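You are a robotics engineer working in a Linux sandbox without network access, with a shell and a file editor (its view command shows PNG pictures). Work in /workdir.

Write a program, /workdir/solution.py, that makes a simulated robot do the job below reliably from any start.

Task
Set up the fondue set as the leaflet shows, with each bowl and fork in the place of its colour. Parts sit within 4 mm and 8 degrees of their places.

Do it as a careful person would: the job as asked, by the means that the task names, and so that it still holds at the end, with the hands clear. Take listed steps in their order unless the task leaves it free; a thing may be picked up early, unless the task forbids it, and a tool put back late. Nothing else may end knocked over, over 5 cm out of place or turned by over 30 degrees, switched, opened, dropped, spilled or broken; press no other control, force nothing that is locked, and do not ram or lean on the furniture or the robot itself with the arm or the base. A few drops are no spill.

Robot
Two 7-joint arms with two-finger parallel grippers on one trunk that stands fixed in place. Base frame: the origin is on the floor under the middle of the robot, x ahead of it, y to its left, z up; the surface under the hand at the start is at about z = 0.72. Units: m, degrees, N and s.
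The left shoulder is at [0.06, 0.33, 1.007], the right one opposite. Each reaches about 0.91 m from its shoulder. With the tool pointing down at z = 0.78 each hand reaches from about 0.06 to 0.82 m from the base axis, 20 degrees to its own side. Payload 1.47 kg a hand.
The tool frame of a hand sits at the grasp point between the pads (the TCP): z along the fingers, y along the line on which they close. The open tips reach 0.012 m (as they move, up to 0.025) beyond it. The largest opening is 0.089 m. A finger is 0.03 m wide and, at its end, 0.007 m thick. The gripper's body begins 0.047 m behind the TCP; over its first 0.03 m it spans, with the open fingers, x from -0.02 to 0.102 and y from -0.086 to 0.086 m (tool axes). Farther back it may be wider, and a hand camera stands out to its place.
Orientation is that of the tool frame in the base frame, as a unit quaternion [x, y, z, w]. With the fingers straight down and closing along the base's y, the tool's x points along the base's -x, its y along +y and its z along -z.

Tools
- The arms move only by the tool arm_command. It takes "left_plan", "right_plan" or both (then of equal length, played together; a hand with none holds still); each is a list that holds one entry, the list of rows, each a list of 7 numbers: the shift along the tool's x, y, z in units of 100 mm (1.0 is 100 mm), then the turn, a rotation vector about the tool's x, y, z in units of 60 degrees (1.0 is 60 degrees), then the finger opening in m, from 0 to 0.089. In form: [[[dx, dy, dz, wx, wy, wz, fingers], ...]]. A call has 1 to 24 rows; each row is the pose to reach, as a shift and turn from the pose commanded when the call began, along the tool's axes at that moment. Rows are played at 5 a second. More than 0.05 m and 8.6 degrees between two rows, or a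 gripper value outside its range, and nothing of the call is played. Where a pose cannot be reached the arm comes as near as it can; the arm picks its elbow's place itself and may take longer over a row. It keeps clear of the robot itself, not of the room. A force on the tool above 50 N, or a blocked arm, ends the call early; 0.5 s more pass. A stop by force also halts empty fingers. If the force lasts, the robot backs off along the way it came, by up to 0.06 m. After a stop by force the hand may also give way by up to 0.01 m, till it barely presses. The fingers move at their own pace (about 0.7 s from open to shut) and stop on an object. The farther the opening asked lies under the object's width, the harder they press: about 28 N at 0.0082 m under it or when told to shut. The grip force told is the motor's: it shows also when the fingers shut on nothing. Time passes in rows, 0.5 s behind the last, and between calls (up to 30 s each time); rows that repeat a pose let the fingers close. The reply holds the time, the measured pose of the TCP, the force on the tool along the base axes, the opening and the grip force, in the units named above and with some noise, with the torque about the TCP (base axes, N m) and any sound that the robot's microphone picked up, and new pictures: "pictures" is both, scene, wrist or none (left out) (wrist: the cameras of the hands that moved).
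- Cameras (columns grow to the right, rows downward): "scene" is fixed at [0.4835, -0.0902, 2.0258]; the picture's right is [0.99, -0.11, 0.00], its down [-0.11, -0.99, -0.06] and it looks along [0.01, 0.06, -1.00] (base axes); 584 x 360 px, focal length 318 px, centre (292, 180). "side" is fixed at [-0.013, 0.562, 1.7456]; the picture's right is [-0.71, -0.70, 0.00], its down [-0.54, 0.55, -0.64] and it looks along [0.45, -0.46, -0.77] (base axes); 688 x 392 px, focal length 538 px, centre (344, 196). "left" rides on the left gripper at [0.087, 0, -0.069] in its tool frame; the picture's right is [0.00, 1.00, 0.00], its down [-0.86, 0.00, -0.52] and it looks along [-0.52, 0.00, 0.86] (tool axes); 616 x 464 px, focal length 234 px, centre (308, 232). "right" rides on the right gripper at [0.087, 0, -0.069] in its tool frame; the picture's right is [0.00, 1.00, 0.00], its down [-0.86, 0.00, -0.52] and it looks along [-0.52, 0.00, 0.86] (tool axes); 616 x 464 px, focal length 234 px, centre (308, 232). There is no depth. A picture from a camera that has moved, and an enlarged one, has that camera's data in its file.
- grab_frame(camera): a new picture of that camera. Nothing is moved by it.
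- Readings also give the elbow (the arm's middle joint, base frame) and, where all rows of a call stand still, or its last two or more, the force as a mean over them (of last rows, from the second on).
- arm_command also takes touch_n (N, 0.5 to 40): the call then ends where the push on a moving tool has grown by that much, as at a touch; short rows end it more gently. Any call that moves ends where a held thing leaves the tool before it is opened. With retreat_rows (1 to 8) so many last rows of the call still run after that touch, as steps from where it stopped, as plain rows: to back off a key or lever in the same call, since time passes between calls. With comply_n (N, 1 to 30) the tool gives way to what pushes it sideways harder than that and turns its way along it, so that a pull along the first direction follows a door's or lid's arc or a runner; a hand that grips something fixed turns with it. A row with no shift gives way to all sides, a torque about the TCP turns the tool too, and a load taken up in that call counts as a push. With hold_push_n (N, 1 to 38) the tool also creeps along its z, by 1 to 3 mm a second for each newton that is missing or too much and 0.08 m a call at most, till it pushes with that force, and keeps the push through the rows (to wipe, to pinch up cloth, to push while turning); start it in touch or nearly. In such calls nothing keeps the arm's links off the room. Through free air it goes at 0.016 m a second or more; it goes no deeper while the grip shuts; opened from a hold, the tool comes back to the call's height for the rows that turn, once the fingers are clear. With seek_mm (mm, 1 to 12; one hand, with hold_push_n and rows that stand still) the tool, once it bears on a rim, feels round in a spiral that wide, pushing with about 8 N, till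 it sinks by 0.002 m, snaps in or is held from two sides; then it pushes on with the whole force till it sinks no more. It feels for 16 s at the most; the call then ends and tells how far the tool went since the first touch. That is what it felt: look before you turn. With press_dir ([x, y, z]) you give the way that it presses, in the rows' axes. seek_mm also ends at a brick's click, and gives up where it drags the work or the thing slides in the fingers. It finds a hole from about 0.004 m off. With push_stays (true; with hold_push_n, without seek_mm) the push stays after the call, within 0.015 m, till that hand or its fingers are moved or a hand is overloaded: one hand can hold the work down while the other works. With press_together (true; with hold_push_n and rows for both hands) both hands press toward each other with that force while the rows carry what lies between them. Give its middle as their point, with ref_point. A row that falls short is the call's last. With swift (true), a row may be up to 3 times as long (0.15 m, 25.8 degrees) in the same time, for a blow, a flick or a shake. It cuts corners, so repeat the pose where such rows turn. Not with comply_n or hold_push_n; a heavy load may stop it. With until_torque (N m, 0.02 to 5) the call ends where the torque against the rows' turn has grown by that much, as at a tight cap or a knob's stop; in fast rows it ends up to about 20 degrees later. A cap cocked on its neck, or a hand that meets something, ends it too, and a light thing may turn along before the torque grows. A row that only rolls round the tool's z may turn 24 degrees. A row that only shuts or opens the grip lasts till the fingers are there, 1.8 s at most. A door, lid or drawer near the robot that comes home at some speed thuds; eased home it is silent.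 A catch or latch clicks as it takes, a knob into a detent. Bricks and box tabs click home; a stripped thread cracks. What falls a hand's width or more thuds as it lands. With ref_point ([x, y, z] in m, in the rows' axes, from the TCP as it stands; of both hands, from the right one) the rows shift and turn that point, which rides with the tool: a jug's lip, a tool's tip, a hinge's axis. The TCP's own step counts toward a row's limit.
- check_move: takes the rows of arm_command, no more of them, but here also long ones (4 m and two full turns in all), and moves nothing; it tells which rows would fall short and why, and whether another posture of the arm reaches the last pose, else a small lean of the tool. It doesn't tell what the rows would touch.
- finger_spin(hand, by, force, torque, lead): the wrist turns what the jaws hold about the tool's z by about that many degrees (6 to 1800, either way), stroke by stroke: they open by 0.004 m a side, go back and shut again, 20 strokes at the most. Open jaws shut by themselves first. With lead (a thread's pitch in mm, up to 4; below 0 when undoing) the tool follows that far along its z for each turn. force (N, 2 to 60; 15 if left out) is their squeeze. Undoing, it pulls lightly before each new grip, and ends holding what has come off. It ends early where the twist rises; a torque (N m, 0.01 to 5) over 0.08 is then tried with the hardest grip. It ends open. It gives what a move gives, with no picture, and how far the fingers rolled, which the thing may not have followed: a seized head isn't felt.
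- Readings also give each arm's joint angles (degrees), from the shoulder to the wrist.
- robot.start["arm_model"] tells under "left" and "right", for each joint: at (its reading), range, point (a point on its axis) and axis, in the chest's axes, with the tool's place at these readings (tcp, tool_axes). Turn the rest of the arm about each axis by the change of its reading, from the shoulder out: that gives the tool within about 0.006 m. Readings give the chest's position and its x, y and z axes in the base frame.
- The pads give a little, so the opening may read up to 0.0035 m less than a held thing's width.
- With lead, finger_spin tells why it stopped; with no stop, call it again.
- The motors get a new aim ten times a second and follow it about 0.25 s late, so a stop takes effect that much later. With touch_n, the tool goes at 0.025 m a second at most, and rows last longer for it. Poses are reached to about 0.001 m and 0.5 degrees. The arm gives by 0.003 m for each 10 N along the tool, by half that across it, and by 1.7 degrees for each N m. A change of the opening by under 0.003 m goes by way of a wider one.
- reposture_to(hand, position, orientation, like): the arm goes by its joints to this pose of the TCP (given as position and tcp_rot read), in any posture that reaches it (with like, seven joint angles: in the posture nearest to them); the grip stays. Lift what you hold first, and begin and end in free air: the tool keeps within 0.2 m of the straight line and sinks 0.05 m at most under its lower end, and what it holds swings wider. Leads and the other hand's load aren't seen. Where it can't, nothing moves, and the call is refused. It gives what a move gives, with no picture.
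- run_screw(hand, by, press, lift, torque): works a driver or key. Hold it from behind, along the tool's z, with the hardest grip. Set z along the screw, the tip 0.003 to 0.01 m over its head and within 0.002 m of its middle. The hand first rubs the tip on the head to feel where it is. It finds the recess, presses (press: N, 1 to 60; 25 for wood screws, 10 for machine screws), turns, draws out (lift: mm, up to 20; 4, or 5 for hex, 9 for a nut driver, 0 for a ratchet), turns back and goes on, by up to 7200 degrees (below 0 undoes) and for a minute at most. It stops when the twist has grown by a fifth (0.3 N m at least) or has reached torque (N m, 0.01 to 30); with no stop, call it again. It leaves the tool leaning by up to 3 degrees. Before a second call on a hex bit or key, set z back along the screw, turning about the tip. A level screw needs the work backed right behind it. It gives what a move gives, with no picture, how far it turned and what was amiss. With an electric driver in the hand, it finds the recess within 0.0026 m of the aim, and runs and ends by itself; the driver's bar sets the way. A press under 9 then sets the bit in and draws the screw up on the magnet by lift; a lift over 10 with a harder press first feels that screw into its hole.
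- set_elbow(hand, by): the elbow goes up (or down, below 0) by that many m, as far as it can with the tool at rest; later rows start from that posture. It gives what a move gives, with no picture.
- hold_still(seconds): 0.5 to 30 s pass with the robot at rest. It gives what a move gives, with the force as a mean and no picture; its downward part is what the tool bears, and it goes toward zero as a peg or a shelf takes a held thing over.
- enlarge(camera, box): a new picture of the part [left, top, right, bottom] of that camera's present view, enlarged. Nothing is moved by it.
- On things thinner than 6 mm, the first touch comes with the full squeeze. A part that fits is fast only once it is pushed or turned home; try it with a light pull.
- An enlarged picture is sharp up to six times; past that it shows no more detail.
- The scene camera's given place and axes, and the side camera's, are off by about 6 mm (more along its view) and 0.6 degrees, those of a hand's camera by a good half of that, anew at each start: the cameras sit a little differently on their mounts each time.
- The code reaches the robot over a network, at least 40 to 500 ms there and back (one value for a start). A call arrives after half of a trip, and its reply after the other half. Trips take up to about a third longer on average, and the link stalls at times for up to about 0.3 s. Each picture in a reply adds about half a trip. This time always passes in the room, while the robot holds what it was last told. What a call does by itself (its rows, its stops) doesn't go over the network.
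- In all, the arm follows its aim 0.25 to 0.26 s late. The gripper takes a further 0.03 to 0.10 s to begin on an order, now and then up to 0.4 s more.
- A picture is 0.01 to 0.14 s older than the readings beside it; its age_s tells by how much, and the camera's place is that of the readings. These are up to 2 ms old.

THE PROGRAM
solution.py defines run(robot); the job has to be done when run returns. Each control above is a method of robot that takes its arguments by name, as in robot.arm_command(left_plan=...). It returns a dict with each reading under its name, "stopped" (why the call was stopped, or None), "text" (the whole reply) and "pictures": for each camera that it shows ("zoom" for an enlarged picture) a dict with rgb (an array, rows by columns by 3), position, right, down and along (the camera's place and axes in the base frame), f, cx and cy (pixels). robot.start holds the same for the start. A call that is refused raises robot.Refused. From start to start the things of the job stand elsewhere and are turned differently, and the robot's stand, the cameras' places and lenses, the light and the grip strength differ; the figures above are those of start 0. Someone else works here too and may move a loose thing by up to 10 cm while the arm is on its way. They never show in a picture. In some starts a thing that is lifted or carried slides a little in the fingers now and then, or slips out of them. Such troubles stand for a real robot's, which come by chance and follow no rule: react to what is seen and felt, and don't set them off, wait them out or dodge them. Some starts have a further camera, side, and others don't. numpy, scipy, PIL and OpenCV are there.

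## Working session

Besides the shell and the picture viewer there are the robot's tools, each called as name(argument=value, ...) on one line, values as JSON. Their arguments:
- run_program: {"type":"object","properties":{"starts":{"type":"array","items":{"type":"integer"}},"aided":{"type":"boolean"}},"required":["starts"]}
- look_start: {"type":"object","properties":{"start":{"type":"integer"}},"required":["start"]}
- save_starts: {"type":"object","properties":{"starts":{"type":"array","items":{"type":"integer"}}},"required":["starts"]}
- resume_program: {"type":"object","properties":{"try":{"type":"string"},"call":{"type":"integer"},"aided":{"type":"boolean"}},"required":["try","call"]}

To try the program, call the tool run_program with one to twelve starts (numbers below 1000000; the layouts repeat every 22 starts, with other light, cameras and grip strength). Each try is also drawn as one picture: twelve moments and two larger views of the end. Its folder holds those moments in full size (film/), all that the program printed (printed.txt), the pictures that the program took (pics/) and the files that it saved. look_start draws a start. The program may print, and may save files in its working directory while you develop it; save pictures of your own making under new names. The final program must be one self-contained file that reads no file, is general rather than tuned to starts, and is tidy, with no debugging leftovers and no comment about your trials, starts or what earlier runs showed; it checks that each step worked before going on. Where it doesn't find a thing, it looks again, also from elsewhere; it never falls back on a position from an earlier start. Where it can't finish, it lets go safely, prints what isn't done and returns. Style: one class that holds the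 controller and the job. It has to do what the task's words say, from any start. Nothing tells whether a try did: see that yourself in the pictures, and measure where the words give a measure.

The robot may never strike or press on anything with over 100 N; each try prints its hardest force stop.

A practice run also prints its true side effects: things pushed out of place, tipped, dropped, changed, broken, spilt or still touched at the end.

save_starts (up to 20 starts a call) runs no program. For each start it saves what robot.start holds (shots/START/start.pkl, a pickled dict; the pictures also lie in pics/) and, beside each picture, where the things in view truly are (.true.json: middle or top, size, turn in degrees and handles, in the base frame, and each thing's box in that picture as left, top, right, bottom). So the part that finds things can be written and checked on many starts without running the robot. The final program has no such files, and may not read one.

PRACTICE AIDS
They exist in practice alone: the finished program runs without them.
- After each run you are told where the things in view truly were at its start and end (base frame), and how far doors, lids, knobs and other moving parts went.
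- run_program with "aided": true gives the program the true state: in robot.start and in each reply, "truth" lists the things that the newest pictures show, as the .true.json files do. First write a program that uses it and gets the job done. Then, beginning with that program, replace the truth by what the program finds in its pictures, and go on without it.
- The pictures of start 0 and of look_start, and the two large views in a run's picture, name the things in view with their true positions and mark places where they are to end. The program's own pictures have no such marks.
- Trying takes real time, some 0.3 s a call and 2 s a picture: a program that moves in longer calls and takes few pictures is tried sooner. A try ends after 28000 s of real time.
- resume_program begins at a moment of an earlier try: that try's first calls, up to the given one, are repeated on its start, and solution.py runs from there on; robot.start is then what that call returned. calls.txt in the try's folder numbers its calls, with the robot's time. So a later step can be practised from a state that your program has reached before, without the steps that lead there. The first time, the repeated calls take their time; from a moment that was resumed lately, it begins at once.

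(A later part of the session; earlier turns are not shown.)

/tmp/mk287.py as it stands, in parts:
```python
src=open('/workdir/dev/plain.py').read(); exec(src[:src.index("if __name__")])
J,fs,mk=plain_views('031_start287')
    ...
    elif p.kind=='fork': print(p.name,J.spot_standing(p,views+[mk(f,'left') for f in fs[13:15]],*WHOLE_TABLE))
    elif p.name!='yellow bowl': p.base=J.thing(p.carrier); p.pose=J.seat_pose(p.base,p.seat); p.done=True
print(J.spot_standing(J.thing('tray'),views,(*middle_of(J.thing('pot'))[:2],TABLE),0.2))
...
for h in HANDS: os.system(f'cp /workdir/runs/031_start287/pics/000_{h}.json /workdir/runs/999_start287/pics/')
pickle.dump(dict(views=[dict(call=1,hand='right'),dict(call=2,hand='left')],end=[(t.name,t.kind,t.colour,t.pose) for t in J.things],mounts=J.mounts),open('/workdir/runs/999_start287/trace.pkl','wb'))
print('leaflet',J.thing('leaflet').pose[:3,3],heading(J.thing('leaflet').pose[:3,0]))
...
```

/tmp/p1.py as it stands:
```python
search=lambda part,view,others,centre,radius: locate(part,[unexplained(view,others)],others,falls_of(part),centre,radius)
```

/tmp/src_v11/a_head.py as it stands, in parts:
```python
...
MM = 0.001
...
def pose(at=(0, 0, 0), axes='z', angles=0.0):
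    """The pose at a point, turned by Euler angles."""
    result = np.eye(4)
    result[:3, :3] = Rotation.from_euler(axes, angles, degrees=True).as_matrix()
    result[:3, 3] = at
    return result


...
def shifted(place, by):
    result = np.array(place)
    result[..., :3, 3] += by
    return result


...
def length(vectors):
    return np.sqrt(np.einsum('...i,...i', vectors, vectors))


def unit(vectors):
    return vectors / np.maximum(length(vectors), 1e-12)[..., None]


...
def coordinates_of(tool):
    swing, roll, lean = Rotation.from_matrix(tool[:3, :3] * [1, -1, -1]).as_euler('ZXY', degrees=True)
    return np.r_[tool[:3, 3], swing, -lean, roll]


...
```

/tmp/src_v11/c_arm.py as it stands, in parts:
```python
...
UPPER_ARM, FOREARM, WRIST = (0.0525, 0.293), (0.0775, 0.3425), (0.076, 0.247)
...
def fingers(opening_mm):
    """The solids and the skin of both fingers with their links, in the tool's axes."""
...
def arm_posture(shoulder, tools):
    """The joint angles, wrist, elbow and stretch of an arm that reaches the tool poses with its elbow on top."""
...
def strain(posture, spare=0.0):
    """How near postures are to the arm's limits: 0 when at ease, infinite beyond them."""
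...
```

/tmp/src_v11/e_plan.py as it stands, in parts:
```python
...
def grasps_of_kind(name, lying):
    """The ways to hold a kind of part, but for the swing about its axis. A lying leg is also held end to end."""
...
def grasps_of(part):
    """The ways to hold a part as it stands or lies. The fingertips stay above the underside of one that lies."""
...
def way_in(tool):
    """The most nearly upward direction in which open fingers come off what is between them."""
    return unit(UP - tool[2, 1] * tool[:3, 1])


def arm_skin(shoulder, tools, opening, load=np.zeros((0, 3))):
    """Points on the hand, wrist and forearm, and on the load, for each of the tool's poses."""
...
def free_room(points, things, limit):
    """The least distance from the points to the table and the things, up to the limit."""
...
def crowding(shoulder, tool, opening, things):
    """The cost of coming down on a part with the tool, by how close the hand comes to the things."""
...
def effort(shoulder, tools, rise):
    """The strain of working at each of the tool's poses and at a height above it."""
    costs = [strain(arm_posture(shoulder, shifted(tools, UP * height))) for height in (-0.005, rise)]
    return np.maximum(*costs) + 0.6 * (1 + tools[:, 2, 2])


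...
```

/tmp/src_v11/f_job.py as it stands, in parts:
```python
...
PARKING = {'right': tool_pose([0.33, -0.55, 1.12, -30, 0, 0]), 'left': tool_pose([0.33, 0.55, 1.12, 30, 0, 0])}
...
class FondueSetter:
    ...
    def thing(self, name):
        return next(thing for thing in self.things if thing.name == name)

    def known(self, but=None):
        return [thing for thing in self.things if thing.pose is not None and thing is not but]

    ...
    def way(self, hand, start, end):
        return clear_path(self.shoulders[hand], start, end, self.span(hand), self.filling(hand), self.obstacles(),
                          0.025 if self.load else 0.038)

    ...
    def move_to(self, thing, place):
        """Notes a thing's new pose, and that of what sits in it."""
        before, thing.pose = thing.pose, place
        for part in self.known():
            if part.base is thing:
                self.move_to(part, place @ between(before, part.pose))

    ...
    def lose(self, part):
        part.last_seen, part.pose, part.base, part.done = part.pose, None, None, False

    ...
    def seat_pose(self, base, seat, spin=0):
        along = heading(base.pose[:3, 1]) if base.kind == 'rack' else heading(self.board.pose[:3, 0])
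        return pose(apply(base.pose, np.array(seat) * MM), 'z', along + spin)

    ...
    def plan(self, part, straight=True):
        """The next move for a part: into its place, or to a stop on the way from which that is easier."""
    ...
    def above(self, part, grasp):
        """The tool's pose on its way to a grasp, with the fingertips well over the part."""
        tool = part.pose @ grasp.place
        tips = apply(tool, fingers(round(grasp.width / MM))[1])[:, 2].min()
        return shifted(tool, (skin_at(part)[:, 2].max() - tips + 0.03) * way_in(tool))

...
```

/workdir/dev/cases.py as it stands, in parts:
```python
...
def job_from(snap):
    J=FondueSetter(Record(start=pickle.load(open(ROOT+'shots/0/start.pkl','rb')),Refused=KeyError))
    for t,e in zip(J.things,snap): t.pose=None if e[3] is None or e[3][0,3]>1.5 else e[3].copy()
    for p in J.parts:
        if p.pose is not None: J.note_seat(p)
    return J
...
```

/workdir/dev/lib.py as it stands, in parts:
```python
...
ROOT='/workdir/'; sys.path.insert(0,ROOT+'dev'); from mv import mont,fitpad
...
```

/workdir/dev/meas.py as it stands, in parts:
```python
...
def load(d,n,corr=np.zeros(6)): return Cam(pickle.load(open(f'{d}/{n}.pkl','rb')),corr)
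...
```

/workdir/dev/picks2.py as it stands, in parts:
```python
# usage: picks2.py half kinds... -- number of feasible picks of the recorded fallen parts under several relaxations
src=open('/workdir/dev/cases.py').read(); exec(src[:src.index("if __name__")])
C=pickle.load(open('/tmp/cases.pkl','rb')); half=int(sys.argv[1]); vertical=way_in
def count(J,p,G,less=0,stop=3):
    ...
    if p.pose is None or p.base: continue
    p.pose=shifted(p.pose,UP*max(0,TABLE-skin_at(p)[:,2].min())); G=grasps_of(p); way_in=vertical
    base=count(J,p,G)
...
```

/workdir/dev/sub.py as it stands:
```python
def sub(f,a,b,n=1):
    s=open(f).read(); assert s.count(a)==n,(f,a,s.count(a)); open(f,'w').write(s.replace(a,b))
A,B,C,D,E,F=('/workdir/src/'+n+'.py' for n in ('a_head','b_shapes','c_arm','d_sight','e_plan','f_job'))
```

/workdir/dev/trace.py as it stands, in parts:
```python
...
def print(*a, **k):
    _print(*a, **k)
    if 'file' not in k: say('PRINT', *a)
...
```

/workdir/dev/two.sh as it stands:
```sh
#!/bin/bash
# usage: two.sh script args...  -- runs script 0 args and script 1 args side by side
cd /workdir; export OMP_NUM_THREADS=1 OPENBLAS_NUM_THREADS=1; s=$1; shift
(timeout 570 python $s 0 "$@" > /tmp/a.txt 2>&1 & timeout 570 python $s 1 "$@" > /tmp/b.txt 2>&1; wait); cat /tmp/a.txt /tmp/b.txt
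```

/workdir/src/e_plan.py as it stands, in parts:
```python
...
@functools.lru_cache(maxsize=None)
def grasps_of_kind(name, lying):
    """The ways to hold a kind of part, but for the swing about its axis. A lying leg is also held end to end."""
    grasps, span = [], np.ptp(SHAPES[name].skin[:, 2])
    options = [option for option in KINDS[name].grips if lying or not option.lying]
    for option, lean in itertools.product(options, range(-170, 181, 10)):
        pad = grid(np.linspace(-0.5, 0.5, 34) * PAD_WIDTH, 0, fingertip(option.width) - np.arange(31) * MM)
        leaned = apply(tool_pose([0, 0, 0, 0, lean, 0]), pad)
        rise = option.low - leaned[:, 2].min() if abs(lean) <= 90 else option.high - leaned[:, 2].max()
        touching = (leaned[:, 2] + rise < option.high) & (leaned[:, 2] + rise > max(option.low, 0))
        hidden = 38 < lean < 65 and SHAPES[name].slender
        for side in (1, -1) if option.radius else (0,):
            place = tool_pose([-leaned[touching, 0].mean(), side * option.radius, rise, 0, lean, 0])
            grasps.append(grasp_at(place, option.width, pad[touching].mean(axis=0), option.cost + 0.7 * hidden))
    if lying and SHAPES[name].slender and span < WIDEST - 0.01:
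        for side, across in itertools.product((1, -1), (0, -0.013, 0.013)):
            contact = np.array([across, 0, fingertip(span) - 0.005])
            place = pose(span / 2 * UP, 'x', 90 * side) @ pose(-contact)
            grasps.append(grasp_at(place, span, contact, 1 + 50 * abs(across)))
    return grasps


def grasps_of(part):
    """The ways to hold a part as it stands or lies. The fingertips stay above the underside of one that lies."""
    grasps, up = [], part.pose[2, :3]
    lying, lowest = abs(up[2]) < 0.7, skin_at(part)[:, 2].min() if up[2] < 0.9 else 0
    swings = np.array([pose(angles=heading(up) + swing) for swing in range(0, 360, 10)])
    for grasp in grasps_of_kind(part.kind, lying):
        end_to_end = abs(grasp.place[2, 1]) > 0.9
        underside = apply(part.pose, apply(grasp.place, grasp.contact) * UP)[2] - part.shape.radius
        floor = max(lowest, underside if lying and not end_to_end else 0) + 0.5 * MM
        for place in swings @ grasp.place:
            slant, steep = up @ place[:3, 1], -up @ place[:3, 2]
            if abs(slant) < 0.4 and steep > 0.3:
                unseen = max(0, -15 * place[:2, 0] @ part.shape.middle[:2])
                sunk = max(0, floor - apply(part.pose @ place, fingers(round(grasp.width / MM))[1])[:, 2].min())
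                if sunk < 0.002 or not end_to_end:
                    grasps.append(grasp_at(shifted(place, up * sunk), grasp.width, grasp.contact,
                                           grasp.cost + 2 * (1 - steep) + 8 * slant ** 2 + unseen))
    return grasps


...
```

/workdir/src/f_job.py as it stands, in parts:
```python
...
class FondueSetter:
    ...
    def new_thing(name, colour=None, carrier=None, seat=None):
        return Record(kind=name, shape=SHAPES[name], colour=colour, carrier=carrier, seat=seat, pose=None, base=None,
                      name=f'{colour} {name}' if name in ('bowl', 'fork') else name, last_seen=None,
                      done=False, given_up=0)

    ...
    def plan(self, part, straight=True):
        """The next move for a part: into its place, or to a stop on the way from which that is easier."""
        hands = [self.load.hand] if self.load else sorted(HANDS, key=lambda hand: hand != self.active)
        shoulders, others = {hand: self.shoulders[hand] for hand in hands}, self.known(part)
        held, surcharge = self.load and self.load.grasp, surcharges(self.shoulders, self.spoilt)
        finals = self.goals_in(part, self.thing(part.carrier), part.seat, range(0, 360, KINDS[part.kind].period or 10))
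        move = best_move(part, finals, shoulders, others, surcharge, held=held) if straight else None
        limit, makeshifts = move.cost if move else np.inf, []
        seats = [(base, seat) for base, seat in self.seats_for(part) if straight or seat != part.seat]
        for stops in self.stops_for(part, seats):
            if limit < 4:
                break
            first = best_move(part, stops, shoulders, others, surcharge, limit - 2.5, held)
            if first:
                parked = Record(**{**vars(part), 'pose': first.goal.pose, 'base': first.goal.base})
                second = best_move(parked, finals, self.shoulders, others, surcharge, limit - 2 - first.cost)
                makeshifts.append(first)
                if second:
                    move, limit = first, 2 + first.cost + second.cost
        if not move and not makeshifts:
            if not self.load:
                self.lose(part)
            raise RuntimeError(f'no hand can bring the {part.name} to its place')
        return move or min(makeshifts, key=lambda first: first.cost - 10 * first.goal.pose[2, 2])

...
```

View /tmp/m.png

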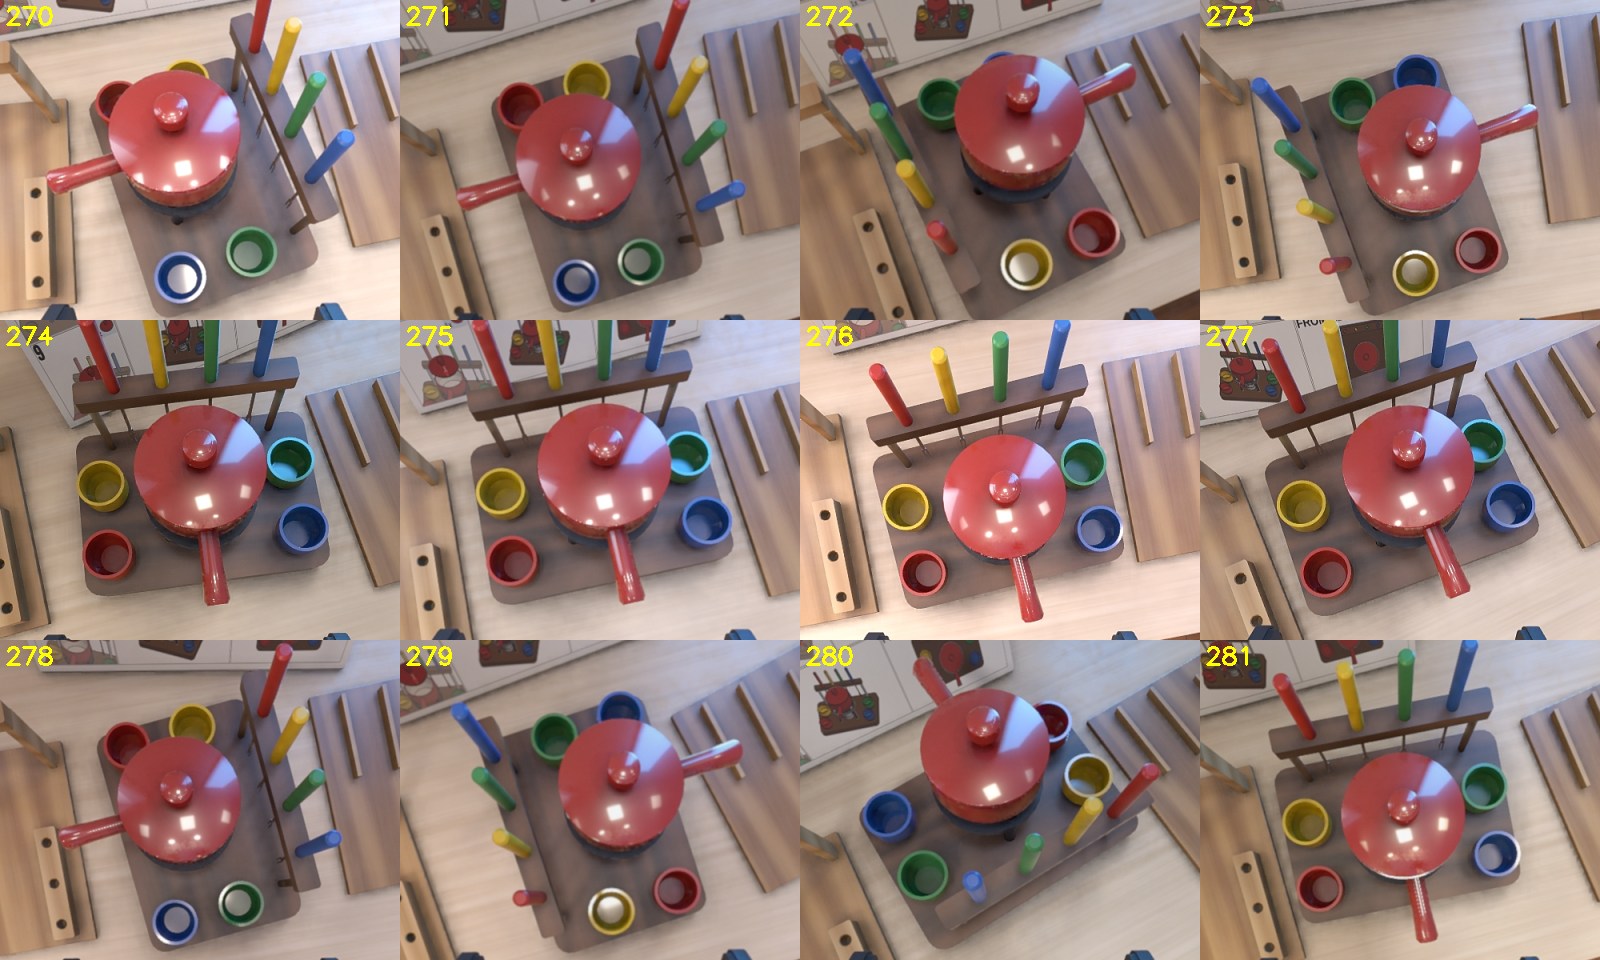

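```bash
cd /workdir && export OMP_NUM_THREADS=1 OPENBLAS_NUM_THREADS=1 && sed -i 's/^ims=.*/ims=[cv2.resize(draw(mk(fs[i],"left"),J.known(),1),(420,320)) for i in (59,60,64,65,66,67)]/' /tmp/mk287.py && python /tmp/mk287.py >/dev/null; cat > /tmp/p287.py <<'E'
src=open('/workdir/dev/cases.py').read(); exec(src[:src.index("if __name__")])
J=job_from(pickle.load(open(ROOT+'runs/999_start287/trace.pkl','rb'))['end']); p=J.thing('yellow bowl')
def parts(sh,tool,opening,things):
    heights = np.array([0, 0.012, 0.025, 0.045, 0.07, 0.1])
    points = arm_skin(sh, shifted(np.tile(tool, (6, 1, 1)), heights[:, None] * way_in(tool)), opening)
    tips = points[0, :len(fingers(round(opening / MM))[1])]
    tips[:, 2] = np.maximum(tips[:, 2], tips[:, 2].min() + 7 * MM)
    w=lambda P:min((free_room(P,[t],0.02),t.name) for t in things)
    return w(tips),w(points[0,len(tips):]),w(points[1:,len(tips):]),w(points[1:,:len(tips)])
G=grasps_of(p); T=p.pose@np.array([x.place for x in G]); sh=J.shoulders['left']; print(sh,np.hypot(*UPPER_ARM)+np.hypot(*FOREARM))
P=arm_posture(sh,T)
for i in np.argsort(P.stretch)[:45:2]:
    q=parts(sh,T[i],G[i].opening,J.known())
    print('%.4f'%P.stretch[i],G[i].width,coordinates_of(T[i])[3:].round(),P.joints[i].round(),[(round(float(a)*1000),n) for a,n in q[:3]])
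E
python /tmp/p287.py
```

```text
[0.0601 0.3302 1.0069] 0.6488251360404467
0.6454 0.009000000000000001 [-10.  50.   0.] [11. 85.  0. 35. -5. 10.  5.] [(4, 'yellow bowl'), (-2, 'blue fork'), (-2, 'blue fork')]
0.6456 0.009000000000000001 [-10.  50.   0.] [ 9. 85.  0. 34.  6. 10. -7.] [(4, 'yellow bowl'), (-2, 'yellow fork'), (-2, 'yellow fork')]
0.6458 0.009000000000000001 [180. -50.   0.] [   7.   84.    0.   34.  -24.   13. -152.] [(4, 'yellow bowl'), (-2, 'blue fork'), (-2, 'blue fork')]
0.6460 0.009000000000000001 [-20.  50.  -0.] [ 13.  84.   0.  34.  25.  14. -29.] [(4, 'yellow bowl'), (-4, 'blue fork'), (-2, 'blue fork')]
0.6472 0.009000000000000001 [20. 70.  0.] [ 13.  86.   0.  31. -95.  31. 109.] [(-1, 'yellow bowl'), (-6, 'green fork'), (-6, 'rack')]
0.6473 0.009000000000000001 [-40.  70.   0.] [   6.   86.    0.   31.   95.   31. -109.] [(-1, 'yellow bowl'), (-5, 'rack'), (-6, 'rack')]
0.6481 0.009000000000000001 [-170.  -50.    0.] [   9.   86.    0.   28.  -40.   23. -129.] [(4, 'yellow bowl'), (-6, 'blue fork'), (-6, 'blue fork')]
0.6482 0.009000000000000001 [-30.  50.   0.] [ 11.  86.   0.  28.  41.  23. -51.] [(4, 'yellow bowl'), (-4, 'yellow fork'), (-4, 'yellow fork')]
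0.6494 0.0555 [170. -50.  -0.] [ 10.  92.   0.  23.   1.  15. 179.] [(8, 'yellow bowl'), (-1, 'yellow fork'), (-1, 'blue fork')]
0.6495 0.009000000000000001 [-40.  60.   0.] [  8.  88.   0.  23.  67.  30. -81.] [(3, 'yellow bowl'), (-5, 'yellow fork'), (-5, 'yellow fork')]
0.6495 0.009000000000000001 [20. 60.  0.] [ 12.  88.   0.  23. -67.  30.  81.] [(3, 'yellow bowl'), (-4, 'rack'), (-4, 'green fork')]
0.6508 0.0555 [-170.  -70.    0.] [  11.   92.    0.   23. -100.   20.  -72.] [(7, 'yellow bowl'), (-29, 'blue bowl'), (-17, 'blue bowl')]
0.6508 0.0555 [150. -70.   0.] [ 9. 92.  0. 23. 99. 20. 73.] [(7, 'yellow bowl'), (-29, 'blue bowl'), (-17, 'blue bowl')]
0.6510 0.009000000000000001 [150. -70.   0.] [ 9. 89.  0. 23. 90. 19. 82.] [(-1, 'yellow bowl'), (-23, 'blue bowl'), (-11, 'blue bowl')]
0.6513 0.009000000000000001 [-160.  -50.   -0.] [  12.   88.    0.   23.  -48.   33. -115.] [(4, 'yellow bowl'), (1, 'red fork'), (0, 'blue fork')]
0.6513 0.009000000000000001 [10. 70.  0.] [ 10.  88.   0.  23. -91.  19.  98.] [(-1, 'yellow bowl'), (-5, 'rack'), (-6, 'rack')]
0.6514 0.0555 [-0. 50.  0.] [ 10.  91.   0.  23. -25.  18.  31.] [(8, 'yellow bowl'), (-3, 'blue fork'), (-3, 'blue fork')]
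0.6516 0.0555 [160. -50.   0.] [ 10.  91.   0.  23.  26.  18. 148.] [(8, 'yellow bowl'), (-3, 'yellow fork'), (-3, 'yellow fork')]
0.6516 0.009000000000000001 [-40.  50.   0.] [  7.  88.   0.  23.  49.  34. -66.] [(4, 'yellow bowl'), (-1, 'yellow fork'), (-3, 'yellow fork')]
0.6517 0.0555 [-170.  -60.    0.] [  10.   91.    0.   23.  -68.   19. -103.] [(7, 'yellow bowl'), (-6, 'rack'), (-2, 'red fork')]
0.6517 0.009000000000000001 [-0. 50.  0.] [ 12.  90.   0.  23. -28.  19.  34.] [(4, 'yellow bowl'), (-4, 'red fork'), (-4, 'red fork')]
0.6519 0.0555 [150. -60.   0.] [  9.  91.   0.  23.  68.  20. 102.] [(7, 'yellow bowl'), (-5, 'blue bowl'), (-5, 'yellow fork')]
0.6520 0.009000000000000001 [160. -50.   0.] [  8.  90.   0.  23.  29.  20. 145.] [(4, 'yellow bowl'), (-5, 'yellow fork'), (-3, 'yellow fork')]
```

View /tmp/m.png

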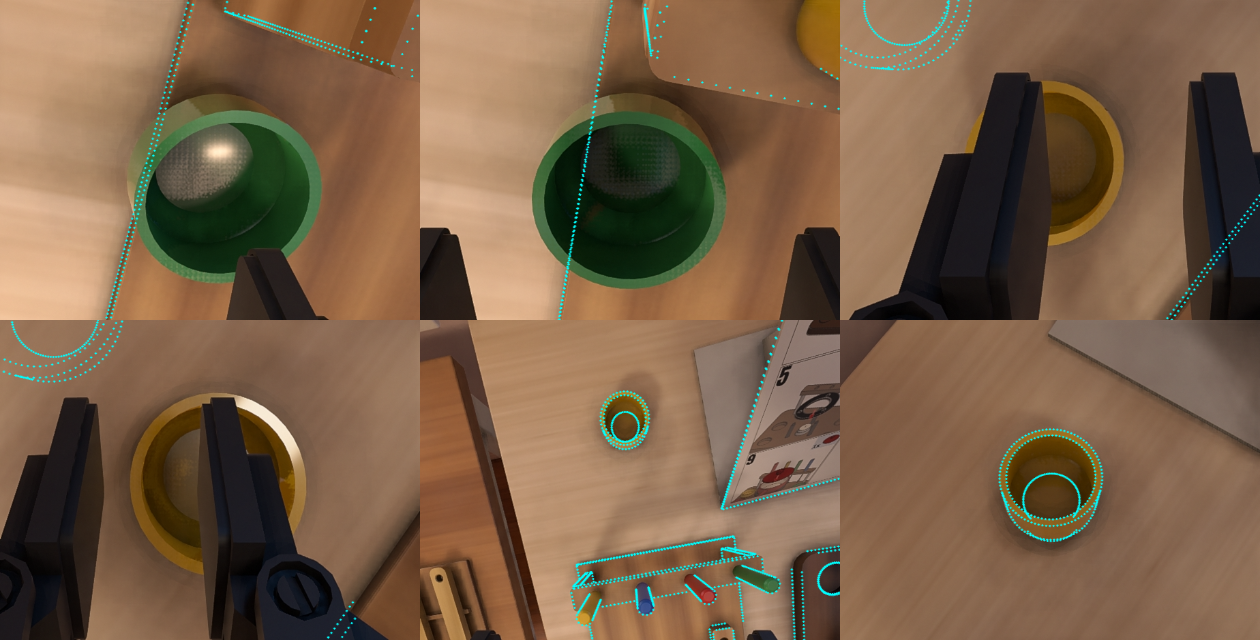

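```bash
cd /workdir && export OMP_NUM_THREADS=1 OPENBLAS_NUM_THREADS=1 && cat > dev/margin.py <<'E'
# usage: margin.py half -- for the far parts of each layout: how far outward they may stand and still have a pick
src=open('/workdir/dev/cases.py').read(); exec(src[:src.index("if __name__")])
runs={}
for d in sorted(glob.glob(ROOT+'runs/02[1-3]_start*')): runs[int(d.split('start')[-1])%22]=d
def picks(J,p,things,stop=4):
    G=grasps_of(p); T=p.pose@np.array([x.place for x in G]); k=0
    for sh in J.shoulders.values():
        e=effort(sh,T,0.062)
        for i in np.argsort(e)[:np.isfinite(e).sum()]:
            k+=np.isfinite(crowding(sh,T[i],G[i].opening,things))
            if k>=stop: return k
    return k
for lay in sorted(runs)[int(sys.argv[1])::2]:
    V=pickle.load(open(runs[lay]+'/trace.pkl','rb'))['views']; snap=next(v['before'] for v in V if all(e[3] is not None for e in v['before']))
    J=job_from(snap)
    for p in J.parts:
        sh=min(J.shoulders.values(),key=lambda s:length(s-p.pose[:3,3])); out=(p.pose[:3,3]-sh)*[1,1,0]
        if length(out)<0.70 or p.kind=='fork': continue
        P0=p.pose; r=[]
        for d in (0,0.005,0.01,0.02,0.04,0.06,0.08,0.1):
            p.pose=shifted(P0,d*unit(out)); r.append(picks(J,p,J.known()))
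        p.pose=P0; print(lay,p.name,P0[:2,3].round(3),f'{length(out):.3f}',*r,flush=True)
E
time dev/two.sh dev/margin.py
```

```text
4 green bowl [0.854 0.243] 0.799 4 4 4 4 4 3 0 0
4 lid [ 0.768 -0.55 ] 0.741 4 4 4 4 4 4 4 4
6 tea light [ 0.769 -0.319] 0.709 4 4 4 4 4 4 4 4
12 yellow bowl [0.804 0.255] 0.748 4 4 4 4 4 4 4 4
14 red bowl [0.774 0.293] 0.715 4 4 4 4 4 4 4 4
16 yellow bowl [0.851 0.263] 0.793 4 4 4 4 4 4 0 0
16 lid [ 0.75  -0.575] 0.733 4 4 4 4 4 4 4 4
18 blue bowl [0.771 0.429] 0.718 4 4 4 4 4 4 4 4
20 red bowl [0.836 0.266] 0.778 4 4 4 4 4 4 4 0
1 yellow bowl [0.839 0.19 ] 0.792 2 1 4 4 4 4 0 0
3 tea light [ 0.79  -0.227] 0.737 1 4 4 4 4 4 0 0
5 red bowl [0.775 0.291] 0.716 4 4 4 4 4 4 4 4
7 green bowl [0.845 0.356] 0.785 4 4 4 4 4 4 0 0
9 blue bowl [0.84  0.307] 0.780 4 4 4 4 4 4 4 0
11 yellow bowl [0.761 0.348] 0.701 4 4 4 4 4 4 4 4
11 red bowl [0.853 0.358] 0.793 4 4 4 4 4 4 0 0
13 lid [ 0.731 -0.532] 0.701 4 4 4 4 4 4 4 4
15 red bowl [0.798 0.351] 0.738 4 4 4 4 4 4 4 4
17 tea light [ 0.871 -0.335] 0.811 4 4 4 4 4 0 0 0
17 blue bowl [0.842 0.379] 0.783 4 4 4 4 4 4 1 0
17 lid [ 0.757 -0.477] 0.712 4 4 4 4 4 4 4 4
19 red bowl [0.819 0.198] 0.770 4 4 4 4 4 4 4 0
21 blue bowl [0.807 0.305] 0.747 4 4 4 4 4 4 4 4
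real	0m8.474s
user	0m12.792s
sys	0m0.109s
```

```bash
cd /workdir && export OMP_NUM_THREADS=1 OPENBLAS_NUM_THREADS=1 && cat > dev/margin2.py <<'E'
# usage: margin2.py half -- picks of the tight parts under measuring errors
src=open('/workdir/dev/margin.py').read(); exec(src[:src.index("for lay in sorted")])
lay,name=[(1,'yellow bowl'),(3,'tea light')][int(sys.argv[1])]
V=pickle.load(open(runs[lay]+'/trace.pkl','rb'))['views']; snap=next(v['before'] for v in V if all(e[3] is not None for e in v['before']))
rng=np.random.default_rng(0); r=[]
def parts(sh,tool,opening,things):
    heights = np.array([0, 0.012, 0.025, 0.045, 0.07, 0.1])
    points = arm_skin(sh, shifted(np.tile(tool, (6, 1, 1)), heights[:, None] * way_in(tool)), opening)
    tips = points[0, :len(fingers(round(opening / MM))[1])]
    tips[:, 2] = np.maximum(tips[:, 2], tips[:, 2].min() + 7 * MM)
    w=lambda P:min((free_room(P,[t],0.02),t.name) for t in things)
    return w(tips),w(points[0,len(tips):]),w(points[1:,len(tips):]),w(points[1:,:len(tips)])
J=job_from(snap); p=J.thing(name); G=grasps_of(p); T=p.pose@np.array([x.place for x in G]); R=[]
for h,sh in J.shoulders.items():
    P=arm_posture(sh,T); e=effort(sh,T,0.062)
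    for i in np.flatnonzero(np.isfinite(strain(P,0.3))):
        q=parts(sh,T[i],G[i].opening,J.known()); R.append((min(q[0][0]-0.002,q[1][0]-0.003,q[2][0]-0.003,q[3][0]-0.002),h,G[i].width,coordinates_of(T[i])[3:5].round(),round(P.stretch[i],4),P.joints[i][4:].round(),round(e[i],1),q))
R.sort(key=lambda r:-r[0]); print(name,sum(r[0]>0 for r in R),'free of',len(R))
for x in [r for r in R if r[0]>-0.002][:14]: print('  %.1f'%(x[0]*1000),*x[1:7],[(round(float(a)*1000),n[:6]) for a,n in x[7][:3]])
for k in range(40):
    J=job_from(snap); p=J.thing(name); p.pose=shifted(p.pose,np.r_[rng.normal(0,0.0015,2),0])@pose(angles=rng.uniform(0,360))
    for n in ('rack','leaflet'): J.move_to(J.thing(n),shifted(J.thing(n).pose,np.r_[rng.normal(0,0.0015,2),0]))
    r.append(int(picks(J,p,J.known(),9)))
print(name,sorted(r))
E
time dev/two.sh dev/margin2.py
```

```text
yellow bowl 8 free of 349
  4.7 left 0.0555 [-45.  20.] 0.6511 [ 14.  60. -43.] inf [(7, 'rack'), (8, 'rack'), (11, 'blue f')]
  1.9 left 0.009000000000000001 [115. -50.] 0.6532 [54. 60. 90.] inf [(4, 'yellow'), (18, 'rack'), (18, 'rack')]
  1.9 left 0.009000000000000001 [-65.  50.] 0.6532 [ 54.  60. -90.] inf [(4, 'yellow'), (18, 'rack'), (18, 'rack')]
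  1.7 left 0.009000000000000001 [125. -40.] 0.64 [ 45.  47. 101.] 1.1 [(4, 'yellow'), (6, 'rack'), (12, 'rack')]
  1.7 left 0.009000000000000001 [-55.  40.] 0.64 [ 45.  47. -79.] 1.1 [(4, 'yellow'), (8, 'rack'), (14, 'rack')]
  0.8 left 0.009000000000000001 [-65.  60.] 0.6497 [ 67.  61. -99.] inf [(3, 'yellow'), (17, 'rack'), (17, 'rack')]
  0.2 left 0.009000000000000001 [125. -30.] 0.6555 [ 28.  58. 117.] inf [(2, 'yellow'), (16, 'yellow'), (16, 'yellow')]
  0.2 left 0.009000000000000001 [-55.  30.] 0.6555 [ 28.  58. -63.] inf [(2, 'yellow'), (16, 'yellow'), (16, 'yellow')]
  -1.0 left 0.009000000000000001 [-35.  20.] 0.6534 [ 11.  59. -33.] inf [(1, 'yellow'), (18, 'yellow'), (18, 'yellow')]
  -1.0 left 0.009000000000000001 [-25.  20.] 0.6444 [  8.  51. -22.] inf [(1, 'yellow'), (8, 'blue f'), (10, 'yellow')]
  -1.0 left 0.009000000000000001 [-15.  20.] 0.6376 [ 4. 46. -9.] 0.9 [(1, 'yellow'), (7, 'yellow'), (8, 'yellow')]
  -1.0 left 0.009000000000000001 [-5. 20.] 0.6333 [-1. 44.  5.] 0.8 [(1, 'yellow'), (3, 'yellow'), (3, 'yellow')]
  -1.0 left 0.009000000000000001 [15. 19.] 0.6539 [-11.  59.  34.] inf [(1, 'yellow'), (6, 'red fo'), (6, 'red fo')]
  -1.1 left 0.0555 [15. 19.] 0.644 [-11.  51.  33.] inf [(7, 'yellow'), (2, 'rack'), (6, 'red fo')]
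yellow bowl [0, 0, 0, 0, 0, 1, 1, 2, 2, 2, 2, 2, 2, 2, 2, 2, 2, 2, 2, 2, 2, 2, 2, 2, 2, 2, 2, 2, 2, 2, 2, 2, 2, 2, 2, 2, 2, 3, 3, 4]
tea light 4 free of 229
  5.4 right 0.038 [-7.  3.] 0.6495 [-2. 74. 16.] inf [(7, 'tea li'), (11, 'board'), (13, 'board')]
  5.4 right 0.038 [173.  -3.] 0.6495 [  -2.   74. -164.] inf [(7, 'tea li'), (9, 'board'), (13, 'board')]
  2.3 right 0.038 [3. 3.] 0.6495 [-2. 74.  6.] inf [(7, 'tea li'), (5, 'board'), (10, 'board')]
  0.9 right 0.038 [53. 41.] 0.574 [  63.   32. -102.] 0.2 [(3, 'board'), (18, 'board'), (11, 'board')]
  -0.2 right 0.038 [163.  -3.] 0.6495 [  -2.   74. -154.] inf [(8, 'tea li'), (3, 'board'), (3, 'board')]
  -0.2 right 0.038 [-66.   2.] 0.6495 [-2. 74. 76.] inf [(2, 'board'), (4, 'board'), (7, 'board')]
  -0.3 right 0.038 [153. -13.] 0.6164 [ -10.   48. -137.] 0.7 [(7, 'tea li'), (3, 'board'), (5, 'board')]
  -0.7 right 0.038 [-17.   3.] 0.6495 [-2. 74. 26.] inf [(8, 'tea li'), (2, 'board'), (7, 'board')]
  -0.8 right 0.038 [-127.  -41.] 0.574 [63. 32. 78.] 0.2 [(3, 'board'), (2, 'tray'), (11, 'ring')]
  -0.9 right 0.038 [53. 51.] 0.5695 [  81.   37. -120.] 0.7 [(1, 'board'), (16, 'ring'), (20, 'blue b')]
  -0.9 right 0.038 [43. 51.] 0.5595 [  93.   28. -123.] 1.2 [(1, 'board'), (15, 'ring'), (12, 'board')]
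  -1.4 right 0.038 [-117.  -20.] 0.6092 [ 22.  45. 106.] 0.2 [(1, 'board'), (10, 'board'), (4, 'board')]
  -1.4 right 0.038 [-117.  -30.] 0.5966 [39. 41. 91.] 0.1 [(1, 'board'), (17, 'ring'), (14, 'board')]
  -1.4 right 0.038 [63. 30.] 0.5966 [ 39.  41. -89.] 0.1 [(1, 'board'), (14, 'board'), (9, 'board')]
tea light [0, 0, 0, 0, 0, 0, 0, 0, 0, 1, 1, 1, 1, 1, 1, 1, 1, 1, 1, 1, 1, 1, 1, 2, 2, 2, 2, 2, 2, 2, 3, 5, 6, 6, 7, 7, 7, 8, 8, 8]
real	0m16.065s
user	0m25.155s
sys	0m0.109s
```

```bash
cd /workdir && export OMP_NUM_THREADS=1 OPENBLAS_NUM_THREADS=1 && grep -c "no hand" runs/0{21,22,23,25,28,30,31}_start*/printed.txt | grep -v ':0'; python - <<'E'
exec(open('/workdir/dev/sub.py').read())
sub(E,'def grasps_of_kind(name, lying):','def grasps_of_kind(name, lying, stride):')
sub(E,'itertools.product(options, range(-170, 181, 10))','itertools.product(options, range(stride - 180, 181, stride))')
sub(E,'''    """The ways to hold a part as it stands or lies. The fingertips stay above the underside of one that lies."""
    grasps, up = [], part.pose[2, :3]
''','''    """The ways to hold a part as it stands or lies, set more closely if it is awkward to reach.

    The fingertips stay above the underside of a part that lies."""
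    grasps, up, stride = [], part.pose[2, :3], 4 if part.awkward else 10
''')
sub(E,'for swing in range(0, 360, 10)])\n    for grasp in grasps_of_kind(part.kind, lying):','for swing in range(0, 360, stride)])\n    for grasp in grasps_of_kind(part.kind, lying, stride):')
sub(F,'done=False, given_up=0)','done=False, awkward=False, given_up=0)')
E
sed -i 's/J=job_from(snap); p=J.thing(name); p.pose=shifted/J=job_from(snap); p=J.thing(name); p.awkward=True; p.pose=shifted/; s/^for x in \[r for r in R.*//' dev/margin2.py; time dev/two.sh dev/margin2.py; sed -i 's/    p.pose=shifted(p.pose,UP\*max(0,TABLE-skin_at(p)\[:,2\].min())); G=grasps_of(p); way_in=vertical/&/; s/^    S=shallow.*/    p.awkward=True; S=grasps_of(p); r=[count(J,p,S,0,9)]/; /way_in=lambda/d' dev/picks2.py; time dev/two.sh dev/picks2.py fork leg | cut -c1-100
```

```text
runs/028_start262/printed.txt:8
runs/031_start287/printed.txt:8
yellow bowl 8 free of 349
yellow bowl [5, 5, 8, 8, 8, 8, 8, 8, 9, 9, 9, 9, 9, 9, 9, 9, 9, 9, 9, 9, 9, 9, 9, 9, 9, 9, 9, 9, 9, 9, 9, 9, 9, 9, 9, 9, 9, 9, 9, 9]
tea light 4 free of 229
tea light [7, 7, 7, 7, 7, 8, 9, 9, 9, 9, 9, 9, 9, 9, 9, 9, 9, 9, 9, 9, 9, 9, 9, 9, 9, 9, 9, 9, 9, 9, 9, 9, 9, 9, 9, 9, 9, 9, 9, 9]
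016 8:314 fork t90 z0.727 n600 base 0 shallow/narrow/slant/both 0
017 48:1077 fork t88 z0.750 n584 base 0 shallow/narrow/slant/both 0
017 49:104 leg t97 z0.730 n438 base 0 shallow/narrow/slant/both 0
017 49:496 fork t89 z0.727 n600 base 0 shallow/narrow/slant/both 0
017 56:590 fork t90 z0.750 n600 base 0 shallow/narrow/slant/both 0
024 135:1107 leg t90 z0.749 n484 base 0 shallow/narrow/slant/both 1
024 135:1157 leg t90 z0.749 n484 base 2 shallow/narrow/slant/both 2
024 135:2517 fork t94 z0.732 n560 base 2 shallow/narrow/slant/both 9
024 140:527 fork t94 z0.736 n560 base 0 shallow/narrow/slant/both 0
024 140:632 fork t87 z0.728 n560 base 0 shallow/narrow/slant/both 0
024 151:1506 fork t90 z0.726 n600 base 0 shallow/narrow/slant/both 0
024 151:1633 fork t92 z0.737 n568 base 0 shallow/narrow/slant/both 0
017 51:777 fork t90 z0.750 n600 base 0 shallow/narrow/slant/both 0
017 53:1671 fork t90 z0.726 n600 base 0 shallow/narrow/slant/both 0
024 135:1084 leg t89 z0.751 n484 base 1 shallow/narrow/slant/both 4
024 135:1182 leg t89 z0.750 n484 base 0 shallow/narrow/slant/both 0
024 140:343 fork t84 z0.729 n560 base 0 shallow/narrow/slant/both 0
024 140:488 fork t90 z0.734 n600 base 0 shallow/narrow/slant/both 0
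024 140:539 fork t90 z0.727 n600 base 0 shallow/narrow/slant/both 0
real	1m9.718s
user	1m36.803s
sys	0m0.185s

real	0m51.309s
user	1m17.239s
sys	0m0.166s
```

```bash
cd /workdir && export OMP_NUM_THREADS=1 OPENBLAS_NUM_THREADS=1 && python - <<'E'
exec(open('/workdir/dev/sub.py').read())
sub(F,'''            if not self.load:
                self.lose(part)
            raise RuntimeError(f'no hand''','''            if not self.load:
                part.awkward = True
                self.lose(part)
            raise RuntimeError(f'no hand''')
sub(F,"""'base': first.goal.base})""","""'base': first.goal.base, 'awkward': False})""")
E
awk 'length>120' src/*.py; cat > /tmp/tt.py <<'E'
src=open('/workdir/dev/margin.py').read(); exec(src[:src.index("for lay in sorted")])
import resource
C=pickle.load(open('/tmp/cases.pkl','rb'))
def go(tag,J,p):
    p.awkward=True; t=time.time()
    try:
        m=J.plan(p); J.openings[m.hand]=m.grasp.opening; J.reading={**J.reading,m.hand+'_width':m.grasp.opening}
        r=(m.hand,m.grasp.width,round(m.cost,1),m.goal.base and m.goal.base.name,J.way(m.hand,PARKING[m.hand],J.above(p,m.grasp)) is not None)
    except RuntimeError as e: r='none'
    print(tag,r,f'{time.time()-t:.0f}s',resource.getrusage(0).ru_maxrss//1000,'MB',flush=True)
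if sys.argv[1]=='0':
    for lay,name in [(1,'yellow bowl'),(3,'tea light')]:
        V=pickle.load(open(runs[lay]+'/trace.pkl','rb'))['views']; snap=next(v['before'] for v in V if all(e[3] is not None for e in v['before']))
        J=job_from(snap)
        for q in J.parts:
            if q.name==name: break
            q.base=J.thing(q.carrier); q.pose=J.seat_pose(q.base,q.seat); q.done=True
        go(name,J,J.thing(name))
    J=job_from(pickle.load(open(ROOT+'runs/999_start287/trace.pkl','rb'))['end']); go('287',J,J.thing('yellow bowl'))
else:
    for name,snap,i,_ in C:
        if name.split()[1] in ('140:527','135:1107'): J=job_from(snap); go(name,J,J.things[i])
E
time dev/two.sh /tmp/tt.py; cat dev/mk.sh; grep -n "awkward\|given_up" dev/mock.py dev/lib.py | head
```

```text
yellow bowl ('left', 0.0555, np.float64(5.1), 'board', True) 25s 348 MB
tea light ('right', 0.038, np.float64(1.6), 'cup', True) 2s 348 MB
287 none 20s 348 MB
024 135:1107 ('right', 0.012, np.float64(5.4), None, True) 41s 166 MB
024 140:527 none 47s 185 MB
#!/bin/bash
# usage: mk.sh "args for core 1" "args for core 2"
cd /workdir; export OMP_NUM_THREADS=1 OPENBLAS_NUM_THREADS=1
(timeout 560 python dev/mock.py $1 > /tmp/a.txt 2>&1 & timeout 560 python dev/mock.py $2 > /tmp/b.txt 2>&1; wait); cut -c1-200 /tmp/a.txt /tmp/b.txt | uniq -c | sed 's/^ *1 //' | head -${3:-60}
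real	1m28.514s
user	2m10.313s
sys	0m4.104s
```

```bash
cd /workdir && export OMP_NUM_THREADS=1 OPENBLAS_NUM_THREADS=1 && cp src/f_job.py /tmp/f_keep.py && sed -i 's/done=False, awkward=False/done=False, awkward=True/' src/f_job.py && dev/build.sh >/dev/null && (time dev/mk.sh "1" "3"); cp /tmp/f_keep.py src/f_job.py && dev/build.sh && (time dev/mk.sh "1 20" "3 17"); dev/build.sh; diff /tmp/solution_v11.py solution.py; awk 'length>120' solution.py; python -m pyflakes solution.py 2>&1 | head -3; rm -rf /tmp/src_v12; cp -r src /tmp/src_v12; cp solution.py /tmp/solution_v12.py
```

```text
start 1
The fondue set is set up.
   260 calls 780s sim 105 pics, cpu 74s, wrong: []
start 3
The fondue set is set up.
   248 calls 725s sim 105 pics, cpu 39s, wrong: []
1761 solution.py
start 1
The fondue set is set up.
   262 calls 798s sim 105 pics, cpu 40s, wrong: []
start 20
The fondue set is set up.
   248 calls 711s sim 105 pics, cpu 17s, wrong: []
start 3
The fondue set is set up.
   252 calls 745s sim 105 pics, cpu 19s, wrong: []
start 17
The fondue set is set up.
   257 calls 767s sim 105 pics, cpu 26s, wrong: []
1761 solution.py
850c850
< def grasps_of_kind(name, lying):
---
> def grasps_of_kind(name, lying, stride):
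854c854
<     for option, lean in itertools.product(options, range(-170, 181, 10)):
---
>     for option, lean in itertools.product(options, range(stride - 180, 181, stride)):
872,873c872,875
<     """The ways to hold a part as it stands or lies. The fingertips stay above the underside of one that lies."""
<     grasps, up = [], part.pose[2, :3]
---
>     """The ways to hold a part as it stands or lies, set more closely if it is awkward to reach.
> 
>     The fingertips stay above the underside of a part that lies."""
>     grasps, up, stride = [], part.pose[2, :3], 4 if part.awkward else 10
875,876c877,878
<     swings = np.array([pose(angles=heading(up) + swing) for swing in range(0, 360, 10)])
<     for grasp in grasps_of_kind(part.kind, lying):
---
>     swings = np.array([pose(angles=heading(up) + swing) for swing in range(0, 360, stride)])
>     for grasp in grasps_of_kind(part.kind, lying, stride):
1112c1114
<                       done=False, given_up=0)
---
>                       done=False, awkward=False, given_up=0)
1520c1522
<                 parked = Record(**{**vars(part), 'pose': first.goal.pose, 'base': first.goal.base})
---
>                 parked = Record(**{**vars(part), 'pose': first.goal.pose, 'base': first.goal.base, 'awkward': False})
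1526a1529
>                 part.awkward = True
python3.13: No module named pyflakes
real	1m14.708s
user	1m49.905s
sys	0m2.993s

real	0m57.156s
user	1m39.904s
sys	0m1.646s
```

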